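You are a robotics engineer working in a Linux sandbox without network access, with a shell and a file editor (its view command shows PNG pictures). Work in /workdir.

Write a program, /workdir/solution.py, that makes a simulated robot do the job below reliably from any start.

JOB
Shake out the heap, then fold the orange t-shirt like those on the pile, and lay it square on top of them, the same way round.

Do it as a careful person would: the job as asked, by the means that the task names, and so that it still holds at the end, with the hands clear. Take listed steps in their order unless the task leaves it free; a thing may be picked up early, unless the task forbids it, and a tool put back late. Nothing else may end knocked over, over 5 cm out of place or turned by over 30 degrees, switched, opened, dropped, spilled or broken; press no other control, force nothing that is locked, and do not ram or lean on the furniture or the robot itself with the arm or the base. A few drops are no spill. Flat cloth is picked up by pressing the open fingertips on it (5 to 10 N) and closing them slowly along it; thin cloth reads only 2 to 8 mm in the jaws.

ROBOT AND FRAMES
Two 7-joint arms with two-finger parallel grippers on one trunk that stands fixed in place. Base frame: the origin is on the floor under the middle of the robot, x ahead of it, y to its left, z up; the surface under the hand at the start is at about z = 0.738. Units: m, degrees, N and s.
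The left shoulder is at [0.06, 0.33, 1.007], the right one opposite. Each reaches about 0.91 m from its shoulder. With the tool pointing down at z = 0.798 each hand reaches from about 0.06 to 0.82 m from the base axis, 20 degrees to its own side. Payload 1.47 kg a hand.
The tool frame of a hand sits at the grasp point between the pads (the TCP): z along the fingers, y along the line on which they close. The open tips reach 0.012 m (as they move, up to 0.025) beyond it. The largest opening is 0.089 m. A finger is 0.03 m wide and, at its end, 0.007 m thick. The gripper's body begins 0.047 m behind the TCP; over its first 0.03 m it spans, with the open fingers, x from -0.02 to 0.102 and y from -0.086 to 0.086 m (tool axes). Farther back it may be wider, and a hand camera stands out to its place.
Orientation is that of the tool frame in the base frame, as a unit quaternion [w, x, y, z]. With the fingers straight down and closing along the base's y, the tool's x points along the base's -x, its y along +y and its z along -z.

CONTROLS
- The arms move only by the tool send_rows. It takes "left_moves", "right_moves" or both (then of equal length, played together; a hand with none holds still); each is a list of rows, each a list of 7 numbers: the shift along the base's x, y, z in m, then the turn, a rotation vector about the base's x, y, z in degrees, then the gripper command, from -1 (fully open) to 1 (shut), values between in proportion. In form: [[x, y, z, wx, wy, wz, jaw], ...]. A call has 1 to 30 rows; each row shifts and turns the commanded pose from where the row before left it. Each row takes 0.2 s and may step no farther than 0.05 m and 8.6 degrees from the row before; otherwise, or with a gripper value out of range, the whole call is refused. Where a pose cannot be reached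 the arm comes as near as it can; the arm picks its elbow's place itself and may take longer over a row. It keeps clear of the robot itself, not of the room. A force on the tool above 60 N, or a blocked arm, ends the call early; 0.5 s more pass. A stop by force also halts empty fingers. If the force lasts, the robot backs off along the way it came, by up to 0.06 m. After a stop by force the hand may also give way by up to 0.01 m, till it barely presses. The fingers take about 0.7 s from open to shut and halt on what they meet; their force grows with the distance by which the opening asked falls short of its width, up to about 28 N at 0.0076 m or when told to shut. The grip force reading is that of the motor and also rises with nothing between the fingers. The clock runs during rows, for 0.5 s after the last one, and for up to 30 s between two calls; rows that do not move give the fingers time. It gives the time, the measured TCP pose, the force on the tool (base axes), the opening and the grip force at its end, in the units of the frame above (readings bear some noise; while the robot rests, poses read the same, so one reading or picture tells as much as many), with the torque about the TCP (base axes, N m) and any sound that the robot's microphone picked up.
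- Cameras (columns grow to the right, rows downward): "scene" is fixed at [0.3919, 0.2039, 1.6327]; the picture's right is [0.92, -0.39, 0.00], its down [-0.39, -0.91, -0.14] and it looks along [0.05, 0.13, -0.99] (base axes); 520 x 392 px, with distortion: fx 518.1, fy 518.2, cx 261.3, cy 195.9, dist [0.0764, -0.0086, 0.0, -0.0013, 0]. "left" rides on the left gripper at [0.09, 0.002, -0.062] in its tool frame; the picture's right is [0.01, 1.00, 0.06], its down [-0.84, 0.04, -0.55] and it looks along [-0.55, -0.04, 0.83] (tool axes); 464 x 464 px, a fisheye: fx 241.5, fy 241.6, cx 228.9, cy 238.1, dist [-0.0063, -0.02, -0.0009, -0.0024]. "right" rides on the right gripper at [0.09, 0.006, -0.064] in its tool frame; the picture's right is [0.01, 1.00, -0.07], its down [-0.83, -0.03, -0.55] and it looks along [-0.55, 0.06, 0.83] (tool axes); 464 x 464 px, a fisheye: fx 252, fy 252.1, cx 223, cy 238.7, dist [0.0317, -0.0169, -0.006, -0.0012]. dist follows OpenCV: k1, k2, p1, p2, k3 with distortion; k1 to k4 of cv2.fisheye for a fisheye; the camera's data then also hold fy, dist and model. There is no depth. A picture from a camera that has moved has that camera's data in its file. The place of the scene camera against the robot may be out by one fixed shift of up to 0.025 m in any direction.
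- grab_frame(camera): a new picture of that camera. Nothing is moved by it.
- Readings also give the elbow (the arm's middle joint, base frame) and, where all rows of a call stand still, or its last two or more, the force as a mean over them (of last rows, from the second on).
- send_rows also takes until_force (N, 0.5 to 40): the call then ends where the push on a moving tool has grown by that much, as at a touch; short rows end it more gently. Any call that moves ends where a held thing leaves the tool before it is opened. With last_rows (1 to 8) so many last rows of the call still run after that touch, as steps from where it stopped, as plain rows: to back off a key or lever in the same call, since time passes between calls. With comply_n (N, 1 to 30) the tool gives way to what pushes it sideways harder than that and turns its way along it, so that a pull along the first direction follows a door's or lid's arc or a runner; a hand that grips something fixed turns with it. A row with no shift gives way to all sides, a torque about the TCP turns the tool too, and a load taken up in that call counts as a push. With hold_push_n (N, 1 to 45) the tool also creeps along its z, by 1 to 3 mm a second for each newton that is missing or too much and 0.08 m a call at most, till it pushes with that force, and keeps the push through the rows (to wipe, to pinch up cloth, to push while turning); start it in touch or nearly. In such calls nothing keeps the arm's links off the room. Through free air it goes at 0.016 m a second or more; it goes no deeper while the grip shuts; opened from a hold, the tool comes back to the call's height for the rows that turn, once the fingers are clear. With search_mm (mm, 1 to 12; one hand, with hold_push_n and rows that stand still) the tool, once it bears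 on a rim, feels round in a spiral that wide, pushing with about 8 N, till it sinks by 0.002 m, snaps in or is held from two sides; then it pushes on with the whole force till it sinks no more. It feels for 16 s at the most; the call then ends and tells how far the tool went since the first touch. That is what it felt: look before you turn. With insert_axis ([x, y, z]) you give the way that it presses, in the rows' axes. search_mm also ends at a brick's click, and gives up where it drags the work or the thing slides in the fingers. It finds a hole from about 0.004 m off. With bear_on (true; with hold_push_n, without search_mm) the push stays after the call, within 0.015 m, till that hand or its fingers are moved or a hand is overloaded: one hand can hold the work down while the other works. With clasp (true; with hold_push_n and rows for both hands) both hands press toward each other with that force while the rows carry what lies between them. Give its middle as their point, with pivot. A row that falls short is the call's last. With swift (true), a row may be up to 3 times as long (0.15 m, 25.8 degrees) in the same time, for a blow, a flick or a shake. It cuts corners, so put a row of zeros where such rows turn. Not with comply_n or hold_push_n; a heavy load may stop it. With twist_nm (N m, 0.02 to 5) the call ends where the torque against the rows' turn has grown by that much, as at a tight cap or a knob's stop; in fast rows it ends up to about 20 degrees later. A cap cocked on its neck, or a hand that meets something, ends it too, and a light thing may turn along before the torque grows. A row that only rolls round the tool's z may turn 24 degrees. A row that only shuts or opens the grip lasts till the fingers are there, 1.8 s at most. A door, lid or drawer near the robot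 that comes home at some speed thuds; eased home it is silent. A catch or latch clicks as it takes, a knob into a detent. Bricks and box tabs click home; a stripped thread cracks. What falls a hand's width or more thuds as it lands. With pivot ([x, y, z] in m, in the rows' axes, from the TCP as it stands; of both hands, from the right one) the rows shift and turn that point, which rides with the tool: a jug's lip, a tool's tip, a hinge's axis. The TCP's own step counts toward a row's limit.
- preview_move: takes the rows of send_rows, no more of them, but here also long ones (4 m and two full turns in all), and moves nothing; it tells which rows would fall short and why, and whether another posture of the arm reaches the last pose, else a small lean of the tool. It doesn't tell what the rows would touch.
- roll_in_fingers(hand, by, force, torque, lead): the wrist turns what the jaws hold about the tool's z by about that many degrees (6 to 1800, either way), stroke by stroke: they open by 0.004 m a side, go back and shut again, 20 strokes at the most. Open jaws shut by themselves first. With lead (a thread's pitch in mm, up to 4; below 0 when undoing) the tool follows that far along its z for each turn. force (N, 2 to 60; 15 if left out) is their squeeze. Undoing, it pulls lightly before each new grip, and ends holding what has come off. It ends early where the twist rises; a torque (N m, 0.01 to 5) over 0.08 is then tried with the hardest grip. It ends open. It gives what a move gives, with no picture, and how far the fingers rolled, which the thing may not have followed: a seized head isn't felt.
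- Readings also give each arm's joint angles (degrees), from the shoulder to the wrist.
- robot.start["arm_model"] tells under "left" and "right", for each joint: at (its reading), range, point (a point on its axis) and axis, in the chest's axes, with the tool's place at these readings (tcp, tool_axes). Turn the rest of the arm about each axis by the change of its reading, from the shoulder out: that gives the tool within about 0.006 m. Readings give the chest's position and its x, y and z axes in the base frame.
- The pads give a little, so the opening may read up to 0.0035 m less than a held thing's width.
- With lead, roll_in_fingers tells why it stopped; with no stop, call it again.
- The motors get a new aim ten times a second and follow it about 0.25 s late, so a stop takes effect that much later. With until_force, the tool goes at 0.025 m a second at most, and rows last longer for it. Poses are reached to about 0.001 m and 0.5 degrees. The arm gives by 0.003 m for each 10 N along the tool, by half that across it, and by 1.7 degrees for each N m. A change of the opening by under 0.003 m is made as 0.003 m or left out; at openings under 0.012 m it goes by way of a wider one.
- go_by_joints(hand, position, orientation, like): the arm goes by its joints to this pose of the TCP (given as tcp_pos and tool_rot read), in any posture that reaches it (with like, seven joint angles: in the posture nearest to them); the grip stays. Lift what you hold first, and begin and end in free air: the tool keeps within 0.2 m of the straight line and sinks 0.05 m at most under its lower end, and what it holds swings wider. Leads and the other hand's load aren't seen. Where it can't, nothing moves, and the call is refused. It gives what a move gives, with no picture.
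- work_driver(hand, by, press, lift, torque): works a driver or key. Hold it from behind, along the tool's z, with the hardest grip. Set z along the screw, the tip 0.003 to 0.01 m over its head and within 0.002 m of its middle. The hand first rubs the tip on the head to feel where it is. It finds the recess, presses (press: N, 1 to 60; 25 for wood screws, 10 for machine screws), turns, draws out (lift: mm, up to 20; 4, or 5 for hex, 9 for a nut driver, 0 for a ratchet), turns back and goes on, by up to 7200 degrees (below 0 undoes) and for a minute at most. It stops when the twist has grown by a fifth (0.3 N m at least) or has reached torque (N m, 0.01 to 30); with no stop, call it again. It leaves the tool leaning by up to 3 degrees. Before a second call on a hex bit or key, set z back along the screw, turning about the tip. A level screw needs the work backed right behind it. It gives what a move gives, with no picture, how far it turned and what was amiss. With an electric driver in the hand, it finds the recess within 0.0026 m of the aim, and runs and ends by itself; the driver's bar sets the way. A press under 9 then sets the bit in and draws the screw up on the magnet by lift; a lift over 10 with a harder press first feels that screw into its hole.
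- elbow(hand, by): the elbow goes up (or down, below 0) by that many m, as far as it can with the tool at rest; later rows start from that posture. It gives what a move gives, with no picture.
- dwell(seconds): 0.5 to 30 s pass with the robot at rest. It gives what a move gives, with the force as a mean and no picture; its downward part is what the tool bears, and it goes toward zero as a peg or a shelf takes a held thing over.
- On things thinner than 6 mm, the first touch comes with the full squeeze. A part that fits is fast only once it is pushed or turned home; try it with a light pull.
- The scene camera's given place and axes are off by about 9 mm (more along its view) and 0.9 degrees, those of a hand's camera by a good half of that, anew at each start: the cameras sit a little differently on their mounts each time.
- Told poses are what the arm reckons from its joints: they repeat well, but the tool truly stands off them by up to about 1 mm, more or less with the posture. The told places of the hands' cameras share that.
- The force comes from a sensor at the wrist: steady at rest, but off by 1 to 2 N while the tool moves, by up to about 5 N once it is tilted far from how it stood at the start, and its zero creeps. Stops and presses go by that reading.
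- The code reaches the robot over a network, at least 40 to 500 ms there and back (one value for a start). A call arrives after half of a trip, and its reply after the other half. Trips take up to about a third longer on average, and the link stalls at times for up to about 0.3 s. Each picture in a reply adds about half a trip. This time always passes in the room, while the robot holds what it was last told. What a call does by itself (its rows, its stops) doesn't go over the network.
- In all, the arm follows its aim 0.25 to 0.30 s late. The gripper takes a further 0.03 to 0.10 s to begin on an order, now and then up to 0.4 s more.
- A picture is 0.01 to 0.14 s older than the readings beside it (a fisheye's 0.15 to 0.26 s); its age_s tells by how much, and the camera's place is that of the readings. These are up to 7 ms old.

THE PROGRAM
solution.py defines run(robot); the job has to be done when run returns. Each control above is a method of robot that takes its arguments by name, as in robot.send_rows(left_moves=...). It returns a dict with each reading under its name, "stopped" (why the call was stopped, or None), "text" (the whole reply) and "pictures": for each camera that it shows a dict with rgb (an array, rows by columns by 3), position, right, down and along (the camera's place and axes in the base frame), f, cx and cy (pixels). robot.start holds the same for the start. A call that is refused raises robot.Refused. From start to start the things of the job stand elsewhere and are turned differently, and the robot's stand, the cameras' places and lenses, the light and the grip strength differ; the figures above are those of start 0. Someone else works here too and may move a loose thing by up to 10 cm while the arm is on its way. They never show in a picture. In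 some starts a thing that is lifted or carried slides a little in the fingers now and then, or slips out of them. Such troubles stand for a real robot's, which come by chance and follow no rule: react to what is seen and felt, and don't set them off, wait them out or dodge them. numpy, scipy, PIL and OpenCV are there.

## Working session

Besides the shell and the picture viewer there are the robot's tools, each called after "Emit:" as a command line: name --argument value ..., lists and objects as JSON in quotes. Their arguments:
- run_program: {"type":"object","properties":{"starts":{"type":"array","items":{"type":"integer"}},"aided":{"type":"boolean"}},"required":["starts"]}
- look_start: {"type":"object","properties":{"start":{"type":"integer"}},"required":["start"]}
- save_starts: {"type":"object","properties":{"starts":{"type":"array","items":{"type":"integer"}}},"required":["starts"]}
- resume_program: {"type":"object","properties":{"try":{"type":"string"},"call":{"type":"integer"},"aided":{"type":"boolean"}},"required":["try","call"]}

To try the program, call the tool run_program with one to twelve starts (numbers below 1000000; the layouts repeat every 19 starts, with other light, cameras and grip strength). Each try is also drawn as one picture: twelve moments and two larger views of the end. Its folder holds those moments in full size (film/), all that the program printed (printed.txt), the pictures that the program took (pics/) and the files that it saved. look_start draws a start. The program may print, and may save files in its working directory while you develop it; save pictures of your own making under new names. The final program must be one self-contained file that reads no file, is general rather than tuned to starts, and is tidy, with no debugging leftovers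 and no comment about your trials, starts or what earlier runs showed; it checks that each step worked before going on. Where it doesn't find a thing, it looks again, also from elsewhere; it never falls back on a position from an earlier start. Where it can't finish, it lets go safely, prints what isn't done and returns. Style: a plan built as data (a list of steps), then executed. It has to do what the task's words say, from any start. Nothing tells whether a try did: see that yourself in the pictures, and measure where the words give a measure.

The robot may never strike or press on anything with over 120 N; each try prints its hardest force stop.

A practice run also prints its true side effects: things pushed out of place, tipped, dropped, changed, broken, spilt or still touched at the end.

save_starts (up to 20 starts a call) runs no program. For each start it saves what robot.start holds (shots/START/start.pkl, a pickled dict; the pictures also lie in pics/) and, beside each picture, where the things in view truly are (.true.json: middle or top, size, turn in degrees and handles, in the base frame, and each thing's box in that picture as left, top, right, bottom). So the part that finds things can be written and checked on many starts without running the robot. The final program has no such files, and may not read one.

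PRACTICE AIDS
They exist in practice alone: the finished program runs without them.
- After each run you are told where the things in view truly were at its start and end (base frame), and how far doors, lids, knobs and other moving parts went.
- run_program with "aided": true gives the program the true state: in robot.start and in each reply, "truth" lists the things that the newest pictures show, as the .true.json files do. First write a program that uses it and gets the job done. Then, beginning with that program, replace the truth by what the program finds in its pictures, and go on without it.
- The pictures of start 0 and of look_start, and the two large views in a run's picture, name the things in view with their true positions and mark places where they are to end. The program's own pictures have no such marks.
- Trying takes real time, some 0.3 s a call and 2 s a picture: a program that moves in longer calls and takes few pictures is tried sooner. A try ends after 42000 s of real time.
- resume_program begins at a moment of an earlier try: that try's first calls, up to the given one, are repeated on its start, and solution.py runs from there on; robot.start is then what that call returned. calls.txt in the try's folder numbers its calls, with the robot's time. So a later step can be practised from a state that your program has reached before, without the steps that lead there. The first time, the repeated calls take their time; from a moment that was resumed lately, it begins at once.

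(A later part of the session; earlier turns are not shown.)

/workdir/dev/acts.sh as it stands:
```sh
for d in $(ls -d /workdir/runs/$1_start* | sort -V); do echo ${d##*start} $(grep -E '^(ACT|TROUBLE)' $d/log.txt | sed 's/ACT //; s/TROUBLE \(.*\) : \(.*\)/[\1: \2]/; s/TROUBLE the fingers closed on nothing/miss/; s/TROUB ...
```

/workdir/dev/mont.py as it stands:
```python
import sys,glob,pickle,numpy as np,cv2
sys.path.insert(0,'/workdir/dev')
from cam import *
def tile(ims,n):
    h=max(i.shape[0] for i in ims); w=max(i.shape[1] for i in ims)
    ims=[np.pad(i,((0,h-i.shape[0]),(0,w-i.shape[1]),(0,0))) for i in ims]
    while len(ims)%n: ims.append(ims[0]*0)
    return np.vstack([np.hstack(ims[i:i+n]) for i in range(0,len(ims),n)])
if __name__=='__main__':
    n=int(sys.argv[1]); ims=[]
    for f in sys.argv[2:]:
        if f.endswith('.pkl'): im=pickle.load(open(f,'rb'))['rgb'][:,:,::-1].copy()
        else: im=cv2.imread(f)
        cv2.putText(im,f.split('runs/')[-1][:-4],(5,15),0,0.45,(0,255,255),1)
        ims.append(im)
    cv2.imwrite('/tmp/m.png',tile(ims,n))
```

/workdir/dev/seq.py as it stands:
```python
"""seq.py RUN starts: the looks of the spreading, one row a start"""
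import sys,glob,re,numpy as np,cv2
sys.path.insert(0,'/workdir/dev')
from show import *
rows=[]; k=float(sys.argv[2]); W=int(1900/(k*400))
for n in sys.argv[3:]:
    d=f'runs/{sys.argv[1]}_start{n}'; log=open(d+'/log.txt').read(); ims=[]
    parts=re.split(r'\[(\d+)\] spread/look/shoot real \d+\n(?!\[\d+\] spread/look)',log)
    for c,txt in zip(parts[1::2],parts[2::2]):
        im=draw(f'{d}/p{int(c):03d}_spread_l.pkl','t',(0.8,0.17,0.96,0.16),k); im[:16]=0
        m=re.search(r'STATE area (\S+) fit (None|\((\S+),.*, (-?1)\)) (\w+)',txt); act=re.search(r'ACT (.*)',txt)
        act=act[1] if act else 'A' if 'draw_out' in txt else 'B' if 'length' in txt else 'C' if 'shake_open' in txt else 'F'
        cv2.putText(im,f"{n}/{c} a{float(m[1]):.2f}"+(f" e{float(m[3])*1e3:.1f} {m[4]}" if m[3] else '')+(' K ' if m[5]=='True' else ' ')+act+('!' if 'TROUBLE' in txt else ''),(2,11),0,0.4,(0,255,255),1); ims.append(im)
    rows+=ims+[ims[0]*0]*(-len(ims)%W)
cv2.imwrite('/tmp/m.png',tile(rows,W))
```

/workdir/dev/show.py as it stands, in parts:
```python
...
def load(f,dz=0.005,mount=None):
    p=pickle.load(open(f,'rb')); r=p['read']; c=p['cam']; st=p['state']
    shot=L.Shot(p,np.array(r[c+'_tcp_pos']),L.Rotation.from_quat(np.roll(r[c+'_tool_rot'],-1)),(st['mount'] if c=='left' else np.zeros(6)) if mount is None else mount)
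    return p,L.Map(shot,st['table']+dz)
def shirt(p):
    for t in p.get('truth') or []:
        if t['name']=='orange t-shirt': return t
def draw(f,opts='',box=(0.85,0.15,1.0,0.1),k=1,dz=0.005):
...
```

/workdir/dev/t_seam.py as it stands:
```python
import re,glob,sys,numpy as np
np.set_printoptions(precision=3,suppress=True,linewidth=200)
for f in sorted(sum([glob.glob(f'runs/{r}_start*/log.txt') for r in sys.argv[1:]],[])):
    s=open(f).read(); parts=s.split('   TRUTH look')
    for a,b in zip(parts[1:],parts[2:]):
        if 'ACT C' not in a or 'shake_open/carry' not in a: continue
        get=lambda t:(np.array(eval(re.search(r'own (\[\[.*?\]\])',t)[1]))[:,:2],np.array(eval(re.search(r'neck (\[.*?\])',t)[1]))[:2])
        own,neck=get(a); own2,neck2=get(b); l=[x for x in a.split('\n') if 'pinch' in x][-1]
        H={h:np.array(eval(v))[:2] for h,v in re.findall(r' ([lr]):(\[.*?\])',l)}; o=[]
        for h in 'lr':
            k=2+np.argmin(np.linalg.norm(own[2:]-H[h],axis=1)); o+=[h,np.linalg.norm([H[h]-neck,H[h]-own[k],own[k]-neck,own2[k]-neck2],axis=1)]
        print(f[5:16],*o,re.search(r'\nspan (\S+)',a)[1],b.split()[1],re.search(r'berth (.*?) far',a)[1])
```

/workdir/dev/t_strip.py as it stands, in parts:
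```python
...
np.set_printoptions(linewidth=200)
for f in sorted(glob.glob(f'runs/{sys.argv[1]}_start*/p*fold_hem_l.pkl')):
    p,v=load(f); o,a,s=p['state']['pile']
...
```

Emit:
run_program --starts '[48,49,50,51,52,53,54,55,56,57,58,59]' --aided true

```text
start 48: the program ran to its end; ended at 433 s after 250 calls; force stops 0; side effects: none; picture: runs/012_start48/film.png
truly, at the start (base frame, m): orange t-shirt middle [0.502, 0.371, 0.773], its own corners (two of the hem, then the upper outer ends) [[0.423, 0.371, 0.743], [0.495, 0.377, 0.743], [0.545, 0.27, 0.742], [0.452, 0.451, 0.742]], the middle of its top edge [0.584, 0.345, 0.746], 21% lying open; folded orange t-shirt middle [0.398, 0.067, 0.771]; folded orange t-shirt middle [0.401, 0.075, 0.751]
truly, at the end (base frame, m): orange t-shirt middle [0.422, 0.427, 0.76], its own corners (two of the hem, then the upper outer ends) [[0.444, 0.616, 0.754], [0.394, 0.594, 0.743], [0.456, 0.472, 0.753], [0.434, 0.332, 0.751]], the middle of its top edge [0.476, 0.381, 0.752], 23% lying open; folded orange t-shirt middle [0.401, 0.068, 0.764]; folded orange t-shirt middle [0.401, 0.075, 0.749]
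The shirt lies folded on the pile.

start 49: the program ran to its end; ended at 528 s after 247 calls; force stops 0; side effects: shop tee is still touched; picture: runs/012_start49/film.png
truly, at the start (base frame, m): orange t-shirt middle [0.446, 0.392, 0.782], its own corners (two of the hem, then the upper outer ends) [[0.507, 0.387, 0.751], [0.458, 0.381, 0.751], [0.395, 0.421, 0.75], [0.504, 0.309, 0.75]], the middle of its top edge [0.397, 0.373, 0.751], 18% lying open; folded orange t-shirt middle [0.504, 0.153, 0.779]; folded orange t-shirt middle [0.509, 0.159, 0.759]
truly, at the end (base frame, m): orange t-shirt middle [0.431, 0.538, 1.024], its own corners (two of the hem, then the upper outer ends) [[0.449, 0.737, 1.089], [0.453, 0.544, 0.893], [0.413, 0.263, 1.108], [0.424, 0.69, 0.875]], the middle of its top edge [0.405, 0.437, 0.932], 16% lying open; folded orange t-shirt middle [0.504, 0.153, 0.778]; folded orange t-shirt middle [0.509, 0.159, 0.759]
EXC TimeUp()

start 50: the program ran to its end; ended at 537 s after 250 calls; force stops 0; side effects: none; picture: runs/012_start50/film.png
truly, at the start (base frame, m): orange t-shirt middle [0.467, 0.289, 0.756], its own corners (two of the hem, then the upper outer ends) [[0.436, 0.22, 0.733], [0.388, 0.262, 0.733], [0.397, 0.366, 0.733], [0.503, 0.205, 0.733]], the middle of its top edge [0.482, 0.363, 0.742], 24% lying open; folded orange t-shirt middle [0.549, 0.015, 0.762]; folded orange t-shirt middle [0.553, 0.023, 0.742]
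truly, at the end (base frame, m): orange t-shirt middle [0.453, 0.425, 0.75], its own corners (two of the hem, then the upper outer ends) [[0.425, 0.606, 0.744], [0.422, 0.606, 0.736], [0.448, 0.498, 0.736], [0.456, 0.341, 0.753]], the middle of its top edge [0.47, 0.41, 0.765], 27% lying open; folded orange t-shirt middle [0.551, 0.016, 0.755]; folded orange t-shirt middle [0.553, 0.023, 0.74]
The shirt lies folded on the pile.

start 51: the program ran to its end; ended at 456 s after 267 calls; force stops 0; side effects: none; picture: runs/012_start51/film.png
truly, at the start (base frame, m): orange t-shirt middle [0.466, 0.354, 0.769], its own corners (two of the hem, then the upper outer ends) [[0.457, 0.31, 0.736], [0.439, 0.361, 0.736], [0.458, 0.47, 0.735], [0.522, 0.313, 0.735]], the middle of its top edge [0.467, 0.384, 0.791], 19% lying open; folded orange t-shirt middle [0.434, -0.008, 0.764]; folded orange t-shirt middle [0.441, -0.002, 0.744]
truly, at the end (base frame, m): orange t-shirt middle [0.425, -0.005, 0.788], its own corners (two of the hem, then the upper outer ends) [[0.523, -0.031, 0.791], [0.409, -0.08, 0.772], [0.437, 0.026, 0.782], [0.433, -0.042, 0.802]], the middle of its top edge [0.524, -0.017, 0.794], 25% lying open
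Not done, as the shirt was not found: shake the shirt out flat; smooth one sleeve; smooth the other sleeve; fold in one corner of the hem; fold in one side and its sleeve; fold in the other corner of the hem; fold in the other side and its sleeve; fold the hem up to the shoulders; look at the pile again; lay the shirt on the pile; square it up; see that it lies neatly on the pile

start 52: the program ran to its end; ended at 563 s after 298 calls; force stops 0; side effects: none; picture: runs/012_start52/film.png
truly, at the start (base frame, m): orange t-shirt middle [0.469, 0.378, 0.769], its own corners (two of the hem, then the upper outer ends) [[0.471, 0.32, 0.742], [0.448, 0.371, 0.742], [0.454, 0.463, 0.742], [0.537, 0.335, 0.741]], the middle of its top edge [0.462, 0.446, 0.759], 20% lying open; folded orange t-shirt middle [0.428, 0.065, 0.77]; folded orange t-shirt middle [0.431, 0.073, 0.75]
truly, at the end (base frame, m): orange t-shirt middle [0.395, 0.527, 0.746], its own corners (two of the hem, then the upper outer ends) [[0.306, 0.698, 0.78], [0.486, 0.545, 0.751], [0.316, 0.263, 0.749], [0.565, 0.675, 0.745]], the middle of its top edge [0.525, 0.417, 0.742], 63% lying open; folded orange t-shirt middle [0.426, 0.063, 0.766]; folded orange t-shirt middle [0.431, 0.073, 0.749]
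EXC TimeUp()

start 53: the program ran to its end; ended at 529 s after 221 calls; force stops 0; side effects: none; picture: runs/012_start53/film.png
truly, at the start (base frame, m): orange t-shirt middle [0.455, 0.41, 0.783], its own corners (two of the hem, then the upper outer ends) [[0.46, 0.34, 0.751], [0.467, 0.38, 0.751], [0.39, 0.461, 0.751], [0.563, 0.403, 0.751]], the middle of its top edge [0.421, 0.462, 0.766], 20% lying open; folded orange t-shirt middle [0.417, 0.168, 0.779]; folded orange t-shirt middle [0.424, 0.172, 0.76]
truly, at the end (base frame, m): orange t-shirt middle [0.459, 0.566, 0.762], its own corners (two of the hem, then the upper outer ends) [[0.53, 0.833, 0.759], [0.471, 0.662, 0.766], [0.414, 0.338, 0.761], [0.404, 0.622, 0.751]], the middle of its top edge [0.393, 0.422, 0.752], 37% lying open; folded orange t-shirt middle [0.417, 0.167, 0.779]; folded orange t-shirt middle [0.424, 0.172, 0.76]
EXC TimeUp()

start 54: the program ran to its end; ended at 422 s after 244 calls; force stops 0; side effects: none; picture: runs/012_start54/film.png
truly, at the start (base frame, m): orange t-shirt middle [0.525, 0.361, 0.773], its own corners (two of the hem, then the upper outer ends) [[0.616, 0.449, 0.751], [0.565, 0.444, 0.751], [0.468, 0.474, 0.75], [0.59, 0.294, 0.75]], the middle of its top edge [0.433, 0.371, 0.755], 24% lying open; folded orange t-shirt middle [0.522, 0.034, 0.779]; folded orange t-shirt middle [0.525, 0.042, 0.759]
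truly, at the end (base frame, m): orange t-shirt middle [0.429, 0.423, 0.771], its own corners (two of the hem, then the upper outer ends) [[0.417, 0.602, 0.751], [0.4, 0.56, 0.769], [0.452, 0.506, 0.76], [0.429, 0.337, 0.763]], the middle of its top edge [0.456, 0.381, 0.776], 24% lying open; folded orange t-shirt middle [0.524, 0.034, 0.773]; folded orange t-shirt middle [0.526, 0.042, 0.757]
The shirt lies folded on the pile.

start 55: the program ran to its end; ended at 451 s after 236 calls; force stops 0; side effects: none; picture: runs/012_start55/film.png
truly, at the start (base frame, m): orange t-shirt middle [0.458, 0.369, 0.769], its own corners (two of the hem, then the upper outer ends) [[0.526, 0.393, 0.74], [0.465, 0.396, 0.761], [0.397, 0.442, 0.739], [0.541, 0.306, 0.739]], the middle of its top edge [0.394, 0.385, 0.742], 18% lying open; folded orange t-shirt middle [0.501, 0.125, 0.767]; folded orange t-shirt middle [0.507, 0.131, 0.748]
truly, at the end (base frame, m): orange t-shirt middle [0.405, 0.41, 0.755], its own corners (two of the hem, then the upper outer ends) [[0.397, 0.613, 0.741], [0.382, 0.596, 0.74], [0.46, 0.402, 0.751], [0.386, 0.299, 0.743]], the middle of its top edge [0.431, 0.361, 0.768], 29% lying open; folded orange t-shirt middle [0.503, 0.124, 0.761]; folded orange t-shirt middle [0.507, 0.131, 0.745]
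The shirt lies folded on the pile.

start 56: the program ran to its end; ended at 546 s after 302 calls; force stops 0; side effects: shop tee is still touched; picture: runs/012_start56/film.png
truly, at the start (base frame, m): orange t-shirt middle [0.487, 0.341, 0.777], its own corners (two of the hem, then the upper outer ends) [[0.566, 0.341, 0.747], [0.494, 0.336, 0.747], [0.443, 0.442, 0.747], [0.537, 0.261, 0.747]], the middle of its top edge [0.405, 0.368, 0.751], 20% lying open; folded orange t-shirt middle [0.469, -0.024, 0.775]; folded orange t-shirt middle [0.475, -0.02, 0.755]
truly, at the end (base frame, m): orange t-shirt middle [0.385, 0.51, 0.752], its own corners (two of the hem, then the upper outer ends) [[0.304, 0.746, 0.754], [0.448, 0.536, 0.747], [0.299, 0.259, 0.751], [0.574, 0.642, 0.754]], the middle of its top edge [0.494, 0.404, 0.76], 63% lying open; folded orange t-shirt middle [0.476, -0.02, 0.754]; folded orange t-shirt middle [0.471, -0.026, 0.772]
EXC TimeUp()

start 57: the program ran to its end; ended at 763 s after 353 calls; force stops 0; side effects: none; picture: runs/012_start57/film.png
truly, at the start (base frame, m): orange t-shirt middle [0.524, 0.34, 0.77], its own corners (two of the hem, then the upper outer ends) [[0.446, 0.345, 0.74], [0.518, 0.346, 0.74], [0.562, 0.237, 0.739], [0.479, 0.423, 0.739]], the middle of its top edge [0.605, 0.308, 0.743], 21% lying open; folded orange t-shirt middle [0.486, 0.068, 0.768]; folded orange t-shirt middle [0.489, 0.075, 0.748]
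truly, at the end (base frame, m): orange t-shirt middle [0.435, 0.493, 0.758], its own corners (two of the hem, then the upper outer ends) [[0.421, 0.627, 0.746], [0.333, 0.612, 0.745], [0.467, 0.445, 0.739], [0.462, 0.545, 0.788]], the middle of its top edge [0.498, 0.481, 0.771], 38% lying open; folded orange t-shirt middle [0.488, 0.068, 0.761]; folded orange t-shirt middle [0.49, 0.076, 0.746]
The shirt lies folded on the pile.

start 58: the program ran to its end; ended at 493 s after 238 calls; force stops 0; side effects: none; picture: runs/012_start58/film.png
truly, at the start (base frame, m): orange t-shirt middle [0.48, 0.391, 0.784], its own corners (two of the hem, then the upper outer ends) [[0.473, 0.347, 0.751], [0.453, 0.398, 0.751], [0.471, 0.507, 0.75], [0.537, 0.351, 0.75]], the middle of its top edge [0.481, 0.421, 0.806], 19% lying open; folded orange t-shirt middle [0.44, 0.143, 0.779]; folded orange t-shirt middle [0.445, 0.149, 0.759]
truly, at the end (base frame, m): orange t-shirt middle [0.405, 0.516, 0.756], its own corners (two of the hem, then the upper outer ends) [[0.355, 0.695, 0.755], [0.533, 0.509, 0.77], [0.306, 0.268, 0.775], [0.571, 0.65, 0.754]], the middle of its top edge [0.481, 0.404, 0.751], 54% lying open; folded orange t-shirt middle [0.44, 0.143, 0.779]; folded orange t-shirt middle [0.445, 0.149, 0.759]
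EXC TimeUp()

start 59: the program ran to its end; ended at 687 s after 365 calls; force stops 0; side effects: none; picture: runs/012_start59/film.png
truly, at the start (base frame, m): orange t-shirt middle [0.425, 0.317, 0.777], its own corners (two of the hem, then the upper outer ends) [[0.487, 0.31, 0.751], [0.462, 0.292, 0.751], [0.425, 0.234, 0.751], [0.423, 0.4, 0.751]], the middle of its top edge [0.373, 0.266, 0.764], 22% lying open; folded orange t-shirt middle [0.44, 0.075, 0.779]; folded orange t-shirt middle [0.442, 0.083, 0.759]
truly, at the end (base frame, m): orange t-shirt middle [0.437, 0.065, 0.791], its own corners (two of the hem, then the upper outer ends) [[0.523, 0.106, 0.793], [0.513, 0.083, 0.794], [0.461, 0.106, 0.793], [0.452, 0.102, 0.802]], the middle of its top edge [0.537, 0.113, 0.793], 27% lying open; folded orange t-shirt middle [0.442, 0.076, 0.772]; folded orange t-shirt middle [0.443, 0.084, 0.757]
The shirt lies folded on the pile.
```

```bash
cd /workdir && bash dev/acts.sh 012; grep -h FELT runs/012_start*/log.txt | tr '\n' ' '; echo; for d in runs/012_start*; do echo "== ${d##*start}"; grep -E "^CHECK (final|packet)|^EXTRA|TRUTH final" $d/log.txt | sed 's/.*TRUTH final open \([0-9.]*\).*top \([0-9.]*\).*/   top \2/' | uniq | sed 's/CHECK //' | tr '\n' ' ' | sed 's/   top/\n   top/g'; echo; done
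```

```text
48 R B L B Ck Ck
49 R R B Lk B Bk L R B Ck Lk R B Ck Bk Bk Ck Bk Bk
50 R R R R B Ck Ck
51 R R B Lk B Ck [see that it lies neatly on the pile: the shirt stands out over the pile] R miss R miss R miss R miss [shake the shirt out flat: the shirt was not found] R miss [shake the shirt out flat: the shirt was not found]
52 R B Bk Ck Bk Ck [see that it lies neatly on the pile: the shirt stands out over the pile] R R R B Ck Lk B
53 R B L R B L B Ck Lk R B Bk Lk R B Bk Lk R
54 R B Ck Bk Ck
55 R B L B Ck TROUBLE an arm was stopped on its way
56 R B Ck [see that it lies neatly on the pile: the shirt stands out over the pile] R B Bk L R B Bk Ck Lk B Ck
57 R R B L B Bk Ck Lk B Bk L B Rk B Ck
58 R B Bk Ck Bk Ck Bk Ck Bk Ck L R B Ck Bk Ck TROUBLE an arm was stopped on its way Bk
59 R R B Rk B Ck Bk Bk Lk B Bk L B Rk B Ck
FELT pile 0.0334 FELT pile 0.0321 FELT pile 0.0326 FELT pile 0.0326 FELT pile 0.0329 FELT pile 0.0331 FELT pile 0.0331 FELT pile 0.0326 FELT pile 0.0263 FELT pile 0.0333 FELT pile 0.033 FELT pile 0.0329 
== 48
packet [0.3879 0.4583] 173.5324 [0.1868 0.2018] 0.9641 packet [0.3882 0.4583] 173.5324 [0.1869 0.2019] 0.9642 
   top 0.818 final [0.0105 0.0098] [ 0.0051 -0.0066] 69.84 [ 0.002  -0.0403] 
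   top 0.818 final [0.0076 0.0094] [ 0.0054 -0.0062] 69.72 [ 0.0017 -0.0405] 
   top 0.818 final [0.0076 0.0098] [ 0.0054 -0.0066] 69.6 [ 0.0018 -0.0403] EXTRA smooth 
   top 0.816 final [0.0094 0.0132] [ 0.0043 -0.0066] 78.76 [-0.0002 -0.0346] EXTRA pat 
   top 0.805 final [0.0094 0.0129] [ 0.0034 -0.0091] 60.4 [ 0.0015 -0.0305] EXTRA off 
== 49

== 50
packet [0.4177 0.3931] 177.9409 [0.1805 0.2169] 0.9721 packet [0.4178 0.3932] 177.9409 [0.1805 0.2168] 0.9724 
   top 0.811 final [0.0038 0.013 ] [ 0.0088 -0.0049] 69.84 [ 0.0027 -0.0311] 
   top 0.811 final [0.0041 0.013 ] [ 0.0079 -0.0048] 70.2 [ 0.0031 -0.031 ] 
   top 0.811 final [0.0036 0.013 ] [ 0.0083 -0.0046] 69.84 [ 0.003  -0.0312] EXTRA smooth 
   top 0.813 final [0.0028 0.0197] [ 0.0096 -0.0049] 70.28 [ 0.0005 -0.0185] EXTRA pat 
   top 0.804 final [0.0021 0.0182] [ 0.0073 -0.007 ] 57.84 [ 0.0011 -0.0169] EXTRA off 
== 51
packet [0.3711 0.3881] -172.8579 [0.1867 0.2069] 0.9708 packet [0.3709 0.3891] -173.8579 [0.1866 0.2069] 0.9701 
   top 0.817 final [0.0191 0.0025] [ 0.0154 -0.0054] 84.24 [-0.007  -0.0406] 
   top 0.817 final [0.0154 0.0014] [ 0.016  -0.0056] 84.2 [-0.0083 -0.0408] 
   top 0.816 final [0.016  0.0011] [ 0.0137 -0.0056] 83.44 [-0.007  -0.0411] 
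   top 0.816 final [0.016  0.0014] [ 0.0137 -0.0056] 83.8 [-0.0072 -0.0407] 
== 52
packet [0.3914 0.4212] 172.1088 [0.1819 0.2144] 0.9555 packet [0.3913 0.4222] 173.1088 [0.1817 0.2144] 0.9569 
   top 0.821 final [0.0308 0.0098] [0.0049 0.0006] 69.16 [ 0.0277 -0.0297] 
   top 0.821 final [0.0249 0.0087] [0.0057 0.0006] 67.52 [ 0.025  -0.0303] 
   top 0.821 final [0.0249 0.0095] [0.0057 0.0006] 67.2 [ 0.0249 -0.03  ] 
   top 0.821 final [0.0249 0.0087] [0.0049 0.0006] 66.92 [ 0.0253 -0.03  ] 
== 53

== 54
packet [0.4111 0.4434] 173.255 [0.1928 0.2111] 0.9665 packet [0.4113 0.4438] 173.255 [0.1926 0.2108] 0.9679 
   top 0.841 final [ 0.0154 -0.0002] [ 0.0065 -0.0064] 75.88 [ 0.0036 -0.0302] 
   top 0.841 final [ 0.0135 -0.0002] [ 0.0064 -0.0058] 75.72 [ 0.0033 -0.0309] 
   top 0.841 final [ 0.0122 -0.0002] [ 0.0065 -0.0059] 76.16 [ 0.0033 -0.0307] 
   top 0.841 final [ 0.0116 -0.0002] [ 0.0065 -0.0058] 76.4 [ 0.0034 -0.0307] EXTRA smooth 
   top 0.839 final [0.0123 0.0048] [ 0.0064 -0.0065] 76.68 [ 0.0055 -0.0257] EXTRA pat 
   top 0.82 final [0.0116 0.0042] [ 0.0052 -0.0072] 58.08 [ 0.0071 -0.0186] EXTRA off 
== 55
packet [0.4081 0.4774] 166.3568 [0.1759 0.2203] 0.9838 packet [0.4082 0.4771] 166.3568 [0.176  0.2203] 0.9847 
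   top 0.82 final [0.0113 0.0009] [-0.0008  0.0047] 75.24 [ 0.0027 -0.0516] 
   top 0.819 final [0.0093 0.0009] [-0.0008  0.0047] 76.08 [ 0.0027 -0.0524] 
   top 0.819 final [0.0093 0.0009] [-0.0008  0.0047] 75.92 [ 0.0026 -0.0527] 
   top 0.819 final [0.0093 0.0009] [-0.0008  0.0047] 75.48 [ 0.0026 -0.0528] EXTRA pat 
   top 0.813 final [0.0053 0.0009] [-0.0026  0.0027] 62.04 [ 0.0027 -0.0491] EXTRA smooth 
   top 0.813 final [0.0073 0.0009] [-0.0045 -0.0012] 63.72 [ 0.0046 -0.042 ] EXTRA off 
== 56
packet [0.4067 0.4482] 174.3757 [0.1944 0.2253] 0.943 packet [0.4069 0.4478] 173.3757 [0.1945 0.2252] 0.9447 
   top 0.829 final [0.0073 0.0223] [ 0.0135 -0.005 ] 78.36 [ 0.0041 -0.024 ] 
   top 0.829 final [0.0077 0.0208] [ 0.0081 -0.0046] 78.64 [ 0.0043 -0.0244] 
   top 0.829 final [0.0075 0.0219] [ 0.0058 -0.0052] 78.32 [ 0.0042 -0.0241] 
   top 0.829 final [0.0075 0.0219] [ 0.0058 -0.0048] 78.16 [ 0.0041 -0.0244] 
== 57
packet [0.4218 0.3915] 173.3192 [0.1769 0.2226] 0.9666 packet [0.4218 0.3919] 173.3192 [0.1775 0.2227] 0.9668 
   top 0.817 final [0.0045 0.0062] [ 0.0097 -0.0052] 69.8 [-0.002  -0.0308] 
   top 0.817 final [0.0045 0.0062] [ 0.0075 -0.0053] 70.24 [-0.002 -0.031] 
   top 0.817 final [0.0045 0.0062] [ 0.0075 -0.0053] 70.16 [-0.002 -0.031] EXTRA pat 
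   top 0.813 final [0.0042 0.0062] [ 0.0072 -0.0073] 59.92 [-0.0012 -0.0276] EXTRA smooth 
   top 0.801 final [0.0038 0.0125] [ 0.0082 -0.0075] 65.04 [-0.0013 -0.0201] EXTRA off 
== 58

== 59
packet [0.3876 0.4571] 174.4589 [0.1932 0.2217] 0.9217 packet [0.3874 0.457 ] 174.4589 [0.1932 0.2213] 0.9221 
   top 0.828 final [0.013  0.0063] [ 0.0016 -0.0009] 67.12 [ 0.0145 -0.0288] 
   top 0.828 final [0.013  0.0046] [ 0.0017 -0.0005] 67.32 [ 0.0133 -0.0291] 
   top 0.828 final [0.014  0.0046] [ 0.0024 -0.0004] 66.8 [ 0.0131 -0.0298] 
   top 0.828 final [0.0103 0.0046] [ 0.0017 -0.0005] 66.84 [ 0.0132 -0.0299] EXTRA pat 
   top 0.821 final [0.0113 0.0046] [ 0.0026 -0.0041] 53.76 [ 0.0124 -0.0272] EXTRA smooth 
   top 0.813 final [0.0159 0.0081] [ 0.0016 -0.006 ] 56.76 [ 0.0138 -0.0224] EXTRA off 
```

```bash
cd /workdir && python dev/t_seam.py 012 | cut -c1-140; grep -H VARIANT runs/012_start*/log.txt | sed 's/.*start//; s/.log.txt:VARIANT//' | tr '\n' ' '; grep -H "leant\|blocked\|meet the\|thud\|left the" runs/012_start*/log.txt | sed 's/log.txt:/ /' | cut -c9-330
```

```text
012_start48 l [0.157 0.106 0.262 0.204] r [0.149 0.085 0.232 0.252] 0.3049 0.9 [0.31 0.3 ] -10.0
012_start48 l [0.151 0.058 0.204 0.225] r [0.147 0.105 0.252 0.261] 0.3009 0.9 [0.31 0.3 ] -10.0
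012_start49 l [0.16  0.103 0.263 0.258] r [0.143 0.092 0.232 0.215] 0.2984 0.77 [0.31 0.35] 0.0
012_start49 l [0.158 0.104 0.262 0.246] r [0.154 0.09  0.239 0.235] 0.3107 0.8 [0.31 0.35] 0.0
012_start49 l [0.159 0.105 0.263 0.252] r [0.149 0.069 0.21  0.246] 0.3033 0.79 [0.31 0.35] 0.0
012_start50 l [0.155 0.104 0.259 0.194] r [0.158 0.085 0.242 0.241] 0.3063 0.88 [0.35 0.24] -5.0
012_start50 l [0.154 0.042 0.194 0.235] r [0.142 0.103 0.241 0.244] 0.2948 0.91 [0.35 0.24] -5.0
012_start51 l [0.157 0.097 0.254 0.253] r [0.141 0.023 0.164 0.243] 0.304 0.89 [0.31 0.25] 0.0
012_start52 l [0.16  0.103 0.262 0.204] r [0.151 0.067 0.217 0.188] 0.3008 0.82 [0.31 0.27] -5.0
012_start52 l [0.156 0.106 0.261 0.223] r [0.151 0.066 0.213 0.233] 0.2981 0.9 [0.31 0.27] -5.0
012_start52 l [0.159 0.107 0.265 0.213] r [0.149 0.094 0.238 0.219] 0.2962 0.87 [0.31 0.27] -5.0
012_start53 l [0.156 0.103 0.259 0.17 ] r [0.158 0.097 0.252 0.239] 0.306 0.87 [0.31 0.35] -15.0
012_start54 l [0.16  0.103 0.263 0.204] r [0.148 0.081 0.227 0.242] 0.3066 0.81 [0.33 0.26] -5.0
012_start54 l [0.159 0.102 0.261 0.222] r [0.152 0.065 0.214 0.241] 0.3129 0.88 [0.33 0.26] -5.0
012_start55 l [0.16  0.098 0.258 0.241] r [0.153 0.095 0.246 0.248] 0.3085 0.93 [0.31 0.34] -15.0
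012_start56 l [0.157 0.105 0.261 0.22 ] r [0.158 0.096 0.254 0.249] 0.3082 0.9 [0.33 0.26] -5.0
012_start56 l [0.158 0.102 0.26  0.256] r [0.149 0.095 0.243 0.248] 0.3067 0.91 [0.33 0.26] -5.0
012_start57 l [0.156 0.104 0.26  0.235] r [0.155 0.102 0.256 0.26 ] 0.3075 0.94 [0.34 0.27] -10.0
012_start57 l [0.154 0.109 0.263 0.25 ] r [0.16  0.097 0.255 0.252] 0.3001 0.89 [0.34 0.27] -10.0
012_start58 l [0.159 0.107 0.265 0.188] r [0.15  0.057 0.2   0.209] 0.3028 0.64 [0.32 0.36] 0.0
012_start58 l [0.157 0.104 0.262 0.202] r [0.149 0.074 0.222 0.213] 0.3105 0.68 [0.32 0.36] 0.0
012_start58 l [0.16  0.101 0.261 0.246] r [0.147 0.072 0.219 0.224] 0.3168 0.73 [0.32 0.36] 0.0
012_start58 l [0.16  0.1   0.26  0.177] r [0.153 0.06  0.211 0.202] 0.3213 0.44 [0.32 0.36] 0.0
012_start58 l [0.158 0.104 0.262 0.215] r [0.149 0.086 0.234 0.215] 0.3034 0.66 [0.32 0.36] 0.0
012_start58 l [0.16  0.102 0.262 0.179] r [0.151 0.067 0.217 0.217] 0.32 0.67 [0.32 0.36] 0.0
012_start59 l [0.159 0.106 0.264 0.21 ] r [0.153 0.056 0.198 0.204] 0.3067 0.68 [0.31 0.28] -5.0
012_start59 l [0.158 0.101 0.259 0.23 ] r [0.15  0.097 0.246 0.257] 0.3051 0.9 [0.31 0.28] -5.0
48 {'inward': 0, 'late': 0.8} 49 {'inward': 25, 'late': 0} 50 {'inward': 0, 'late': 0.8} 51 {'inward': 25, 'late': 0.8} 52 {'inward': 0, 'late': 0.8} 53 {'inward': 25, 'late': 0} 54 {'inward': 0, 'late': 0.8} 55 {'inward': 25, 'late': 0.8} 56 {'inward': 0, 'late': 0.8} 57 {'inward': 25, 'late': 0} 58 {'inward': 0, 'late': 0.8} 59 {'inward': 25, 'late': 0.8} _start55/ [86] spread/shake_open/carry real 99 t=186.5 stopped in row 30 (left hand): the arm was blocked (arm near the other arm); the commanded l:[0.3572, 0.6491, 0.7872] F[0.0, 0.3, 0.7] w0.028 q[-29, 12, -24, 140, 59, 33, -29] r:[0.2776, 0.3493, 0.7874] F[-0.9, 0.8, 2.3] w0.0276 q[72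, 46, -1, 93, -41, 13, 25] EXTRA['
_start57/ [122] spread/shake_open/pinch real 2 t=286.0  r:[0.2985, 0.3951, 0.9001] F[-0.5, -0.5, 0.1] w0.0405 q[67, 49, 8, 64, -8, 45, 4] EXTRA['right hand out of reach, approached as far as the arm can: row 6 (row 6: the arm would meet the other arm; short by 0.012 m and 1.0 degrees)']
_start58/ [224] spread/shake_open/carry real 54 t=460.0 stopped in row 22 (left hand): the arm was blocked (arm near the other arm); the commanded l:[0.3103, 0.6816, 0.7925] F[-0.3, -0.9, -0.6] w0.0285 q[-62, 8, 3, 143, 55, 25, -18] r:[0.3092, 0.3597, 0.792] F[-1.1, 1.1, 0.6] w0.0278 q[-84, -54, 150, 86, 71, 20, -83] EXT
```

```bash
cd /workdir && cat > dev/ends.py <<'E'
"""ends.py RUN k starts: flat, strip, packet and the end, one row a start"""
import sys,glob,re,numpy as np,cv2
sys.path.insert(0,'/workdir/dev')
from show import *
k=float(sys.argv[2]); rows=[]; S=int(250*k)
for n in sys.argv[3:]:
    d=f'runs/{sys.argv[1]}_start{n}'; g=lambda pat: sorted(glob.glob(f'{d}/p*_{pat}.pkl')); ims=[]
    def top(f,r):
        c=np.array(shirt(pickle.load(open(f,'rb')))['centre']); return draw(f,'t',(c[0]+r,c[0]-r,c[1]+r,c[1]-r),S*0.001/r)
    def raw(f,c=(232,150),r=110): return pickle.load(open(f,'rb'))['rgb'][c[1]-r:c[1]+r,c[0]-r:c[0]+r,::-1]
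    def pile(f):
        o=pickle.load(open(f,'rb'))['state']['pile'][0]; return draw(f,'tp',(o[0]+0.16,o[0]-0.16,o[1]+0.16,o[1]-0.16),S*0.001/0.16,0.056)
    for end in g('check_stack_l'):
      last=lambda pat:[f for f in g(pat) if f<end][-1]; nxt=lambda pat,i:[f for f in g(pat) if f>end][i]
      for fn in (lambda:top(last('smooth_sleeve_l'),0.27),lambda:top(last('fold_sleeve_l'),0.24),lambda:top(last('fold_hem_l'),0.16),lambda:pile(last('check_stack_l')),lambda:raw(end),lambda:pile(nxt('extras_l',0)),lambda:raw(nxt('extras_l',1)),lambda:pile(nxt('extras_l',2)),lambda:raw(nxt('extras_l',3))):
        if g('check_stack_l').index(end)%2==0: continue
        try: ims.append(cv2.resize(fn(),(S,S),interpolation=cv2.INTER_CUBIC))
        except Exception as e: ims.append(np.zeros((S,S,3),np.uint8))
    rows+=ims
cv2.imwrite('/tmp/m.png',tile(rows,9))
E
python dev/ends.py 012 0.86 48 50 54 55 57 59; cp /tmp/m.png /tmp/m1.png; python dev/seq.py 012 0.47 49 58 53 59; grep -H "^berth" runs/012_start{49,58,59,53,55}/log.txt | cut -c14-90 | awk '{print $1,$2,$3,$4,$5,$6,$7}' | sort | uniq -c
```

```text
      9 t49/log.txt:berth [0.31 0.28] -5.0 far 0.385 span
      3 t49/log.txt:berth [0.31 0.35] 0.0 far 0.275 span
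      7 t53/log.txt:berth [0.31 0.33] -15.0 far 0.385 span
      1 t53/log.txt:berth [0.31 0.35] -15.0 far 0.4 span
      2 t55/log.txt:berth [0.31 0.25] 0.0 far 0.38 span
      1 t55/log.txt:berth [0.31 0.34] -15.0 far 0.41 span
      8 t58/log.txt:berth [0.31 0.27] -5.0 far 0.385 span
      6 t58/log.txt:berth [0.32 0.36] 0.0 far 0.25 span
      8 t59/log.txt:berth [0.31 0.25] 0.0 far 0.38 span
      2 t59/log.txt:berth [0.31 0.28] -5.0 far 0.39 spanTraceback (most recent call last):
  File "/workdir/dev/seq.py", line 14, in <module>
    rows+=ims+[ims[0]*0]*(-len(ims)%W)
               ~~~^^^
IndexError: list index out of range
```

View /tmp/m1.png

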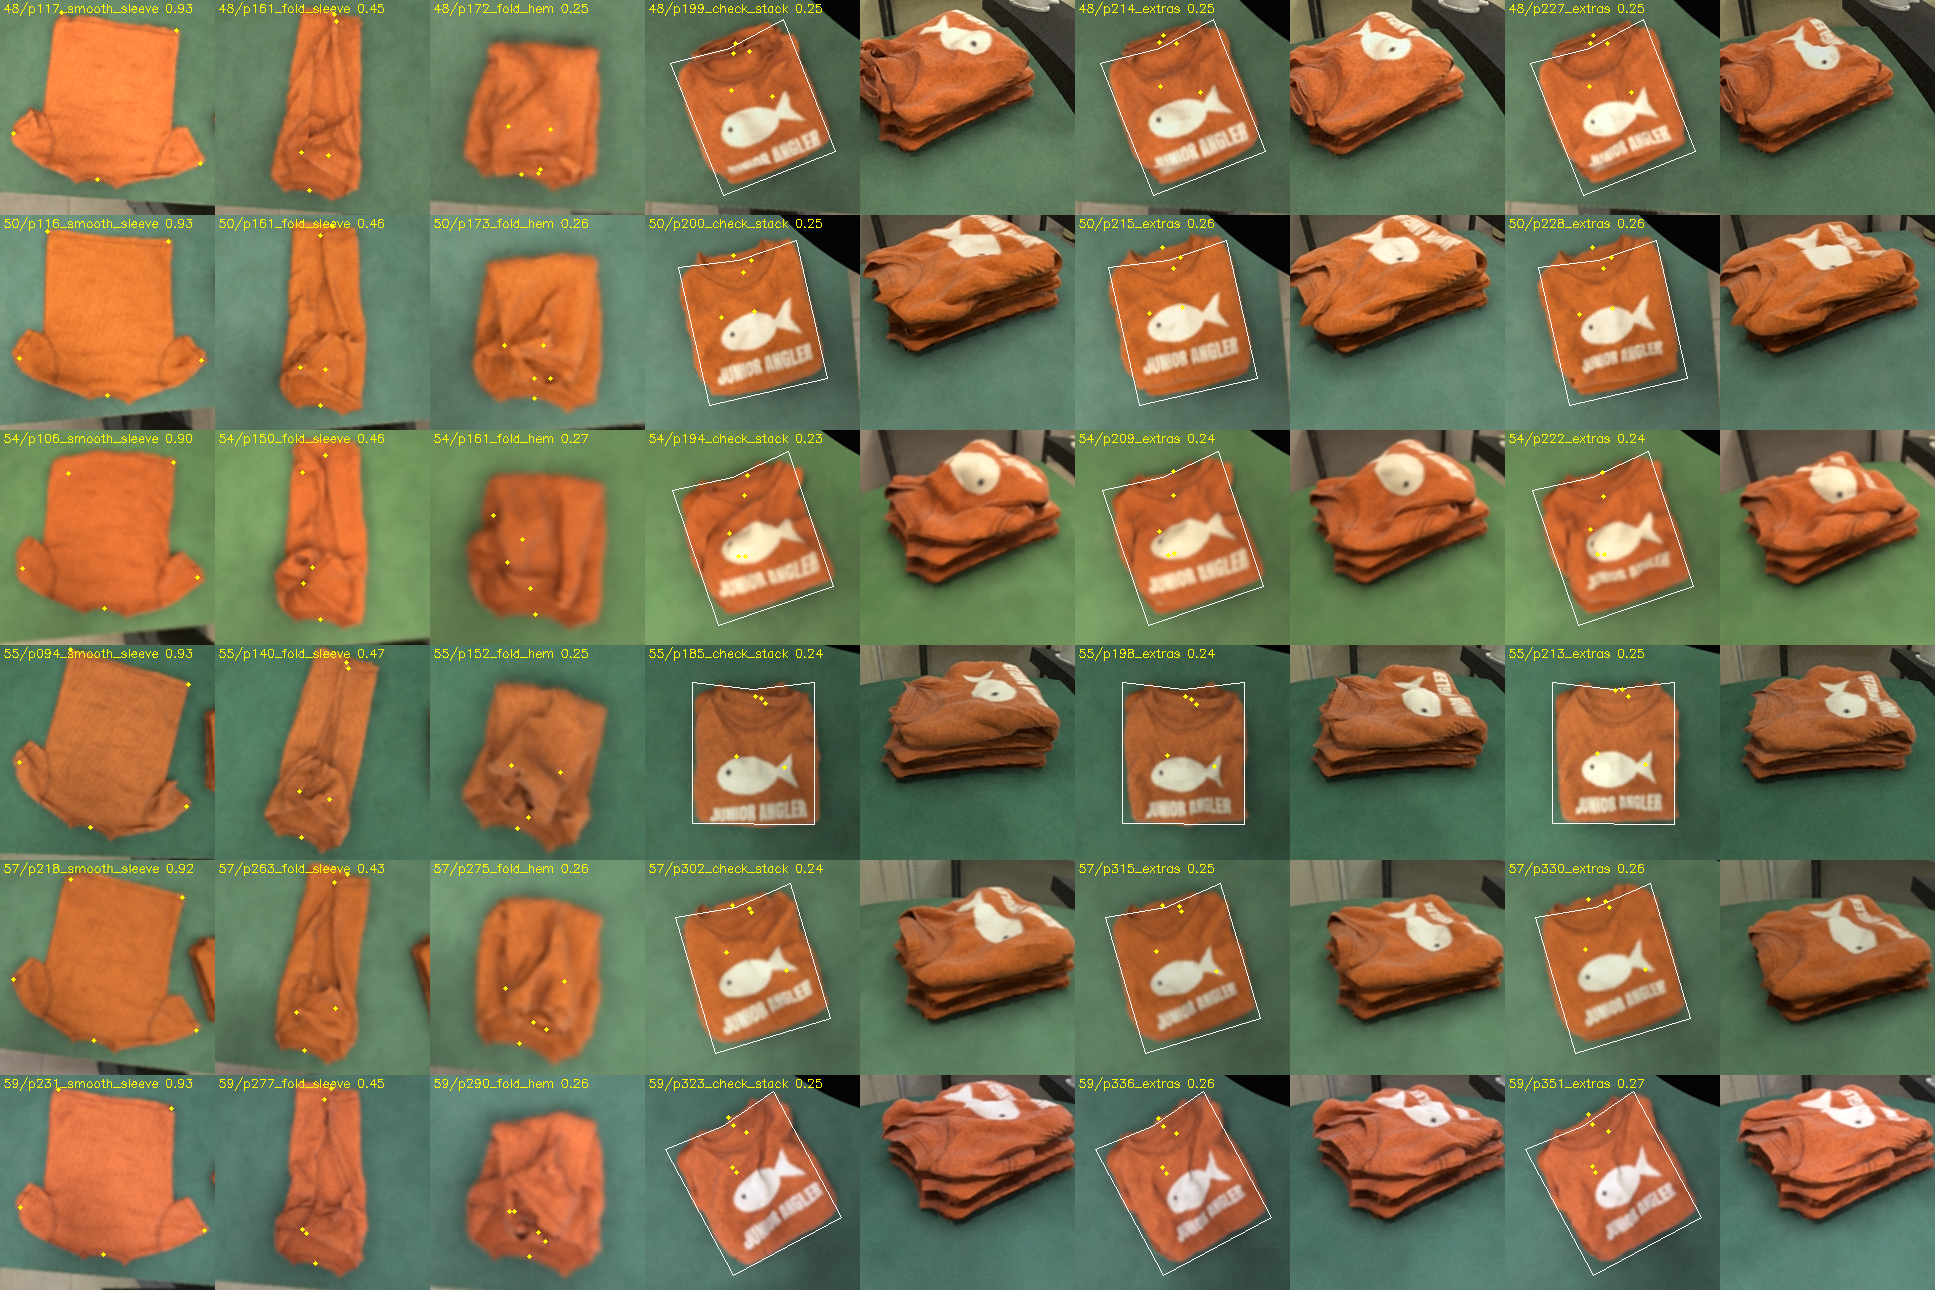

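View /tmp/m.png

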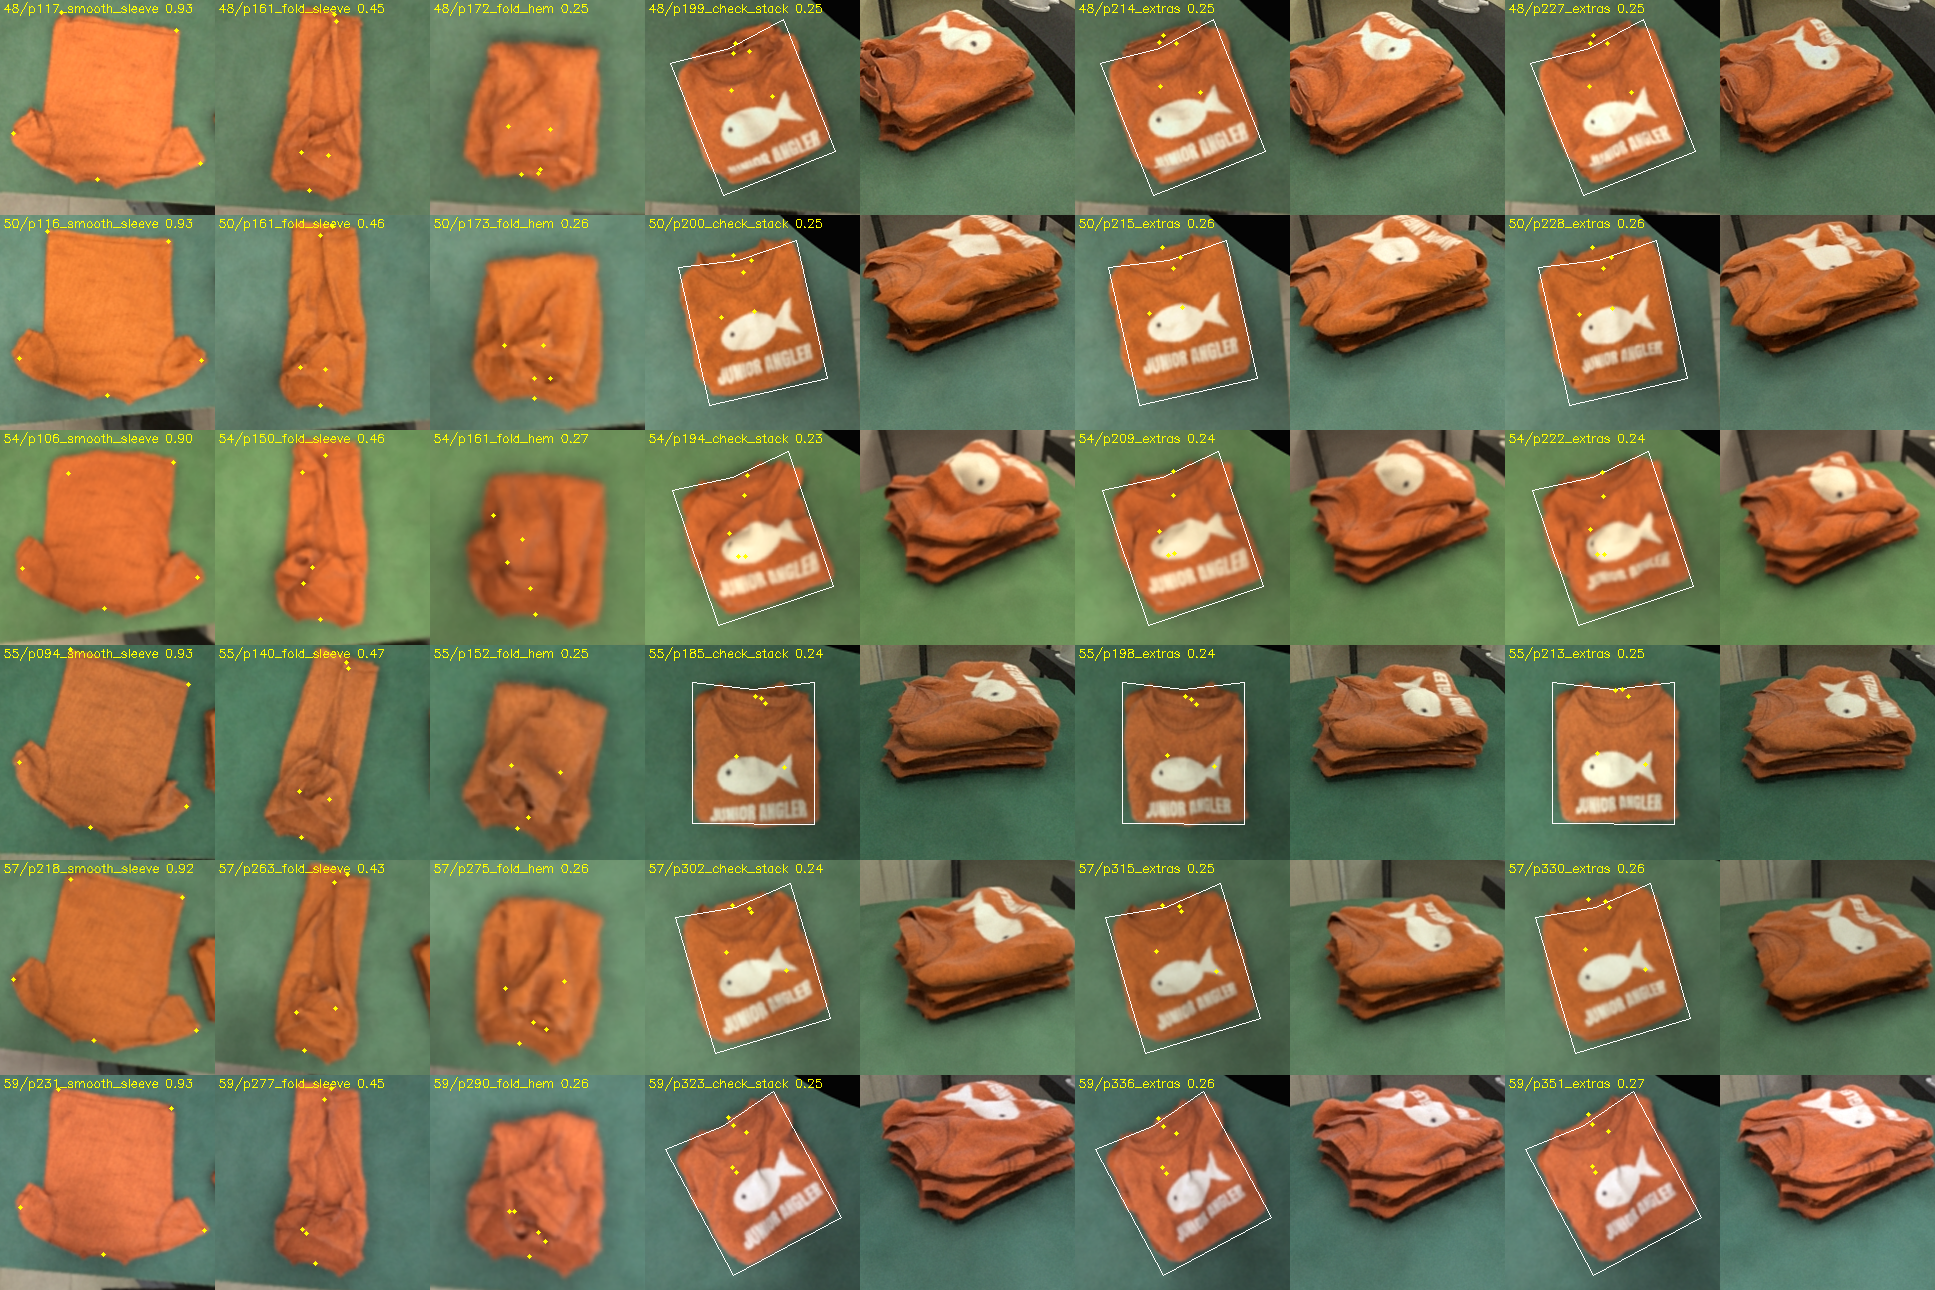

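```bash
cd /workdir && sed -i 's#spread/look/shoot real#spread/look/(?:find_shirt/)?shoot real#' dev/seq.py && python dev/seq.py 012 0.47 49 58 53 59
```

```text
(no output)
```

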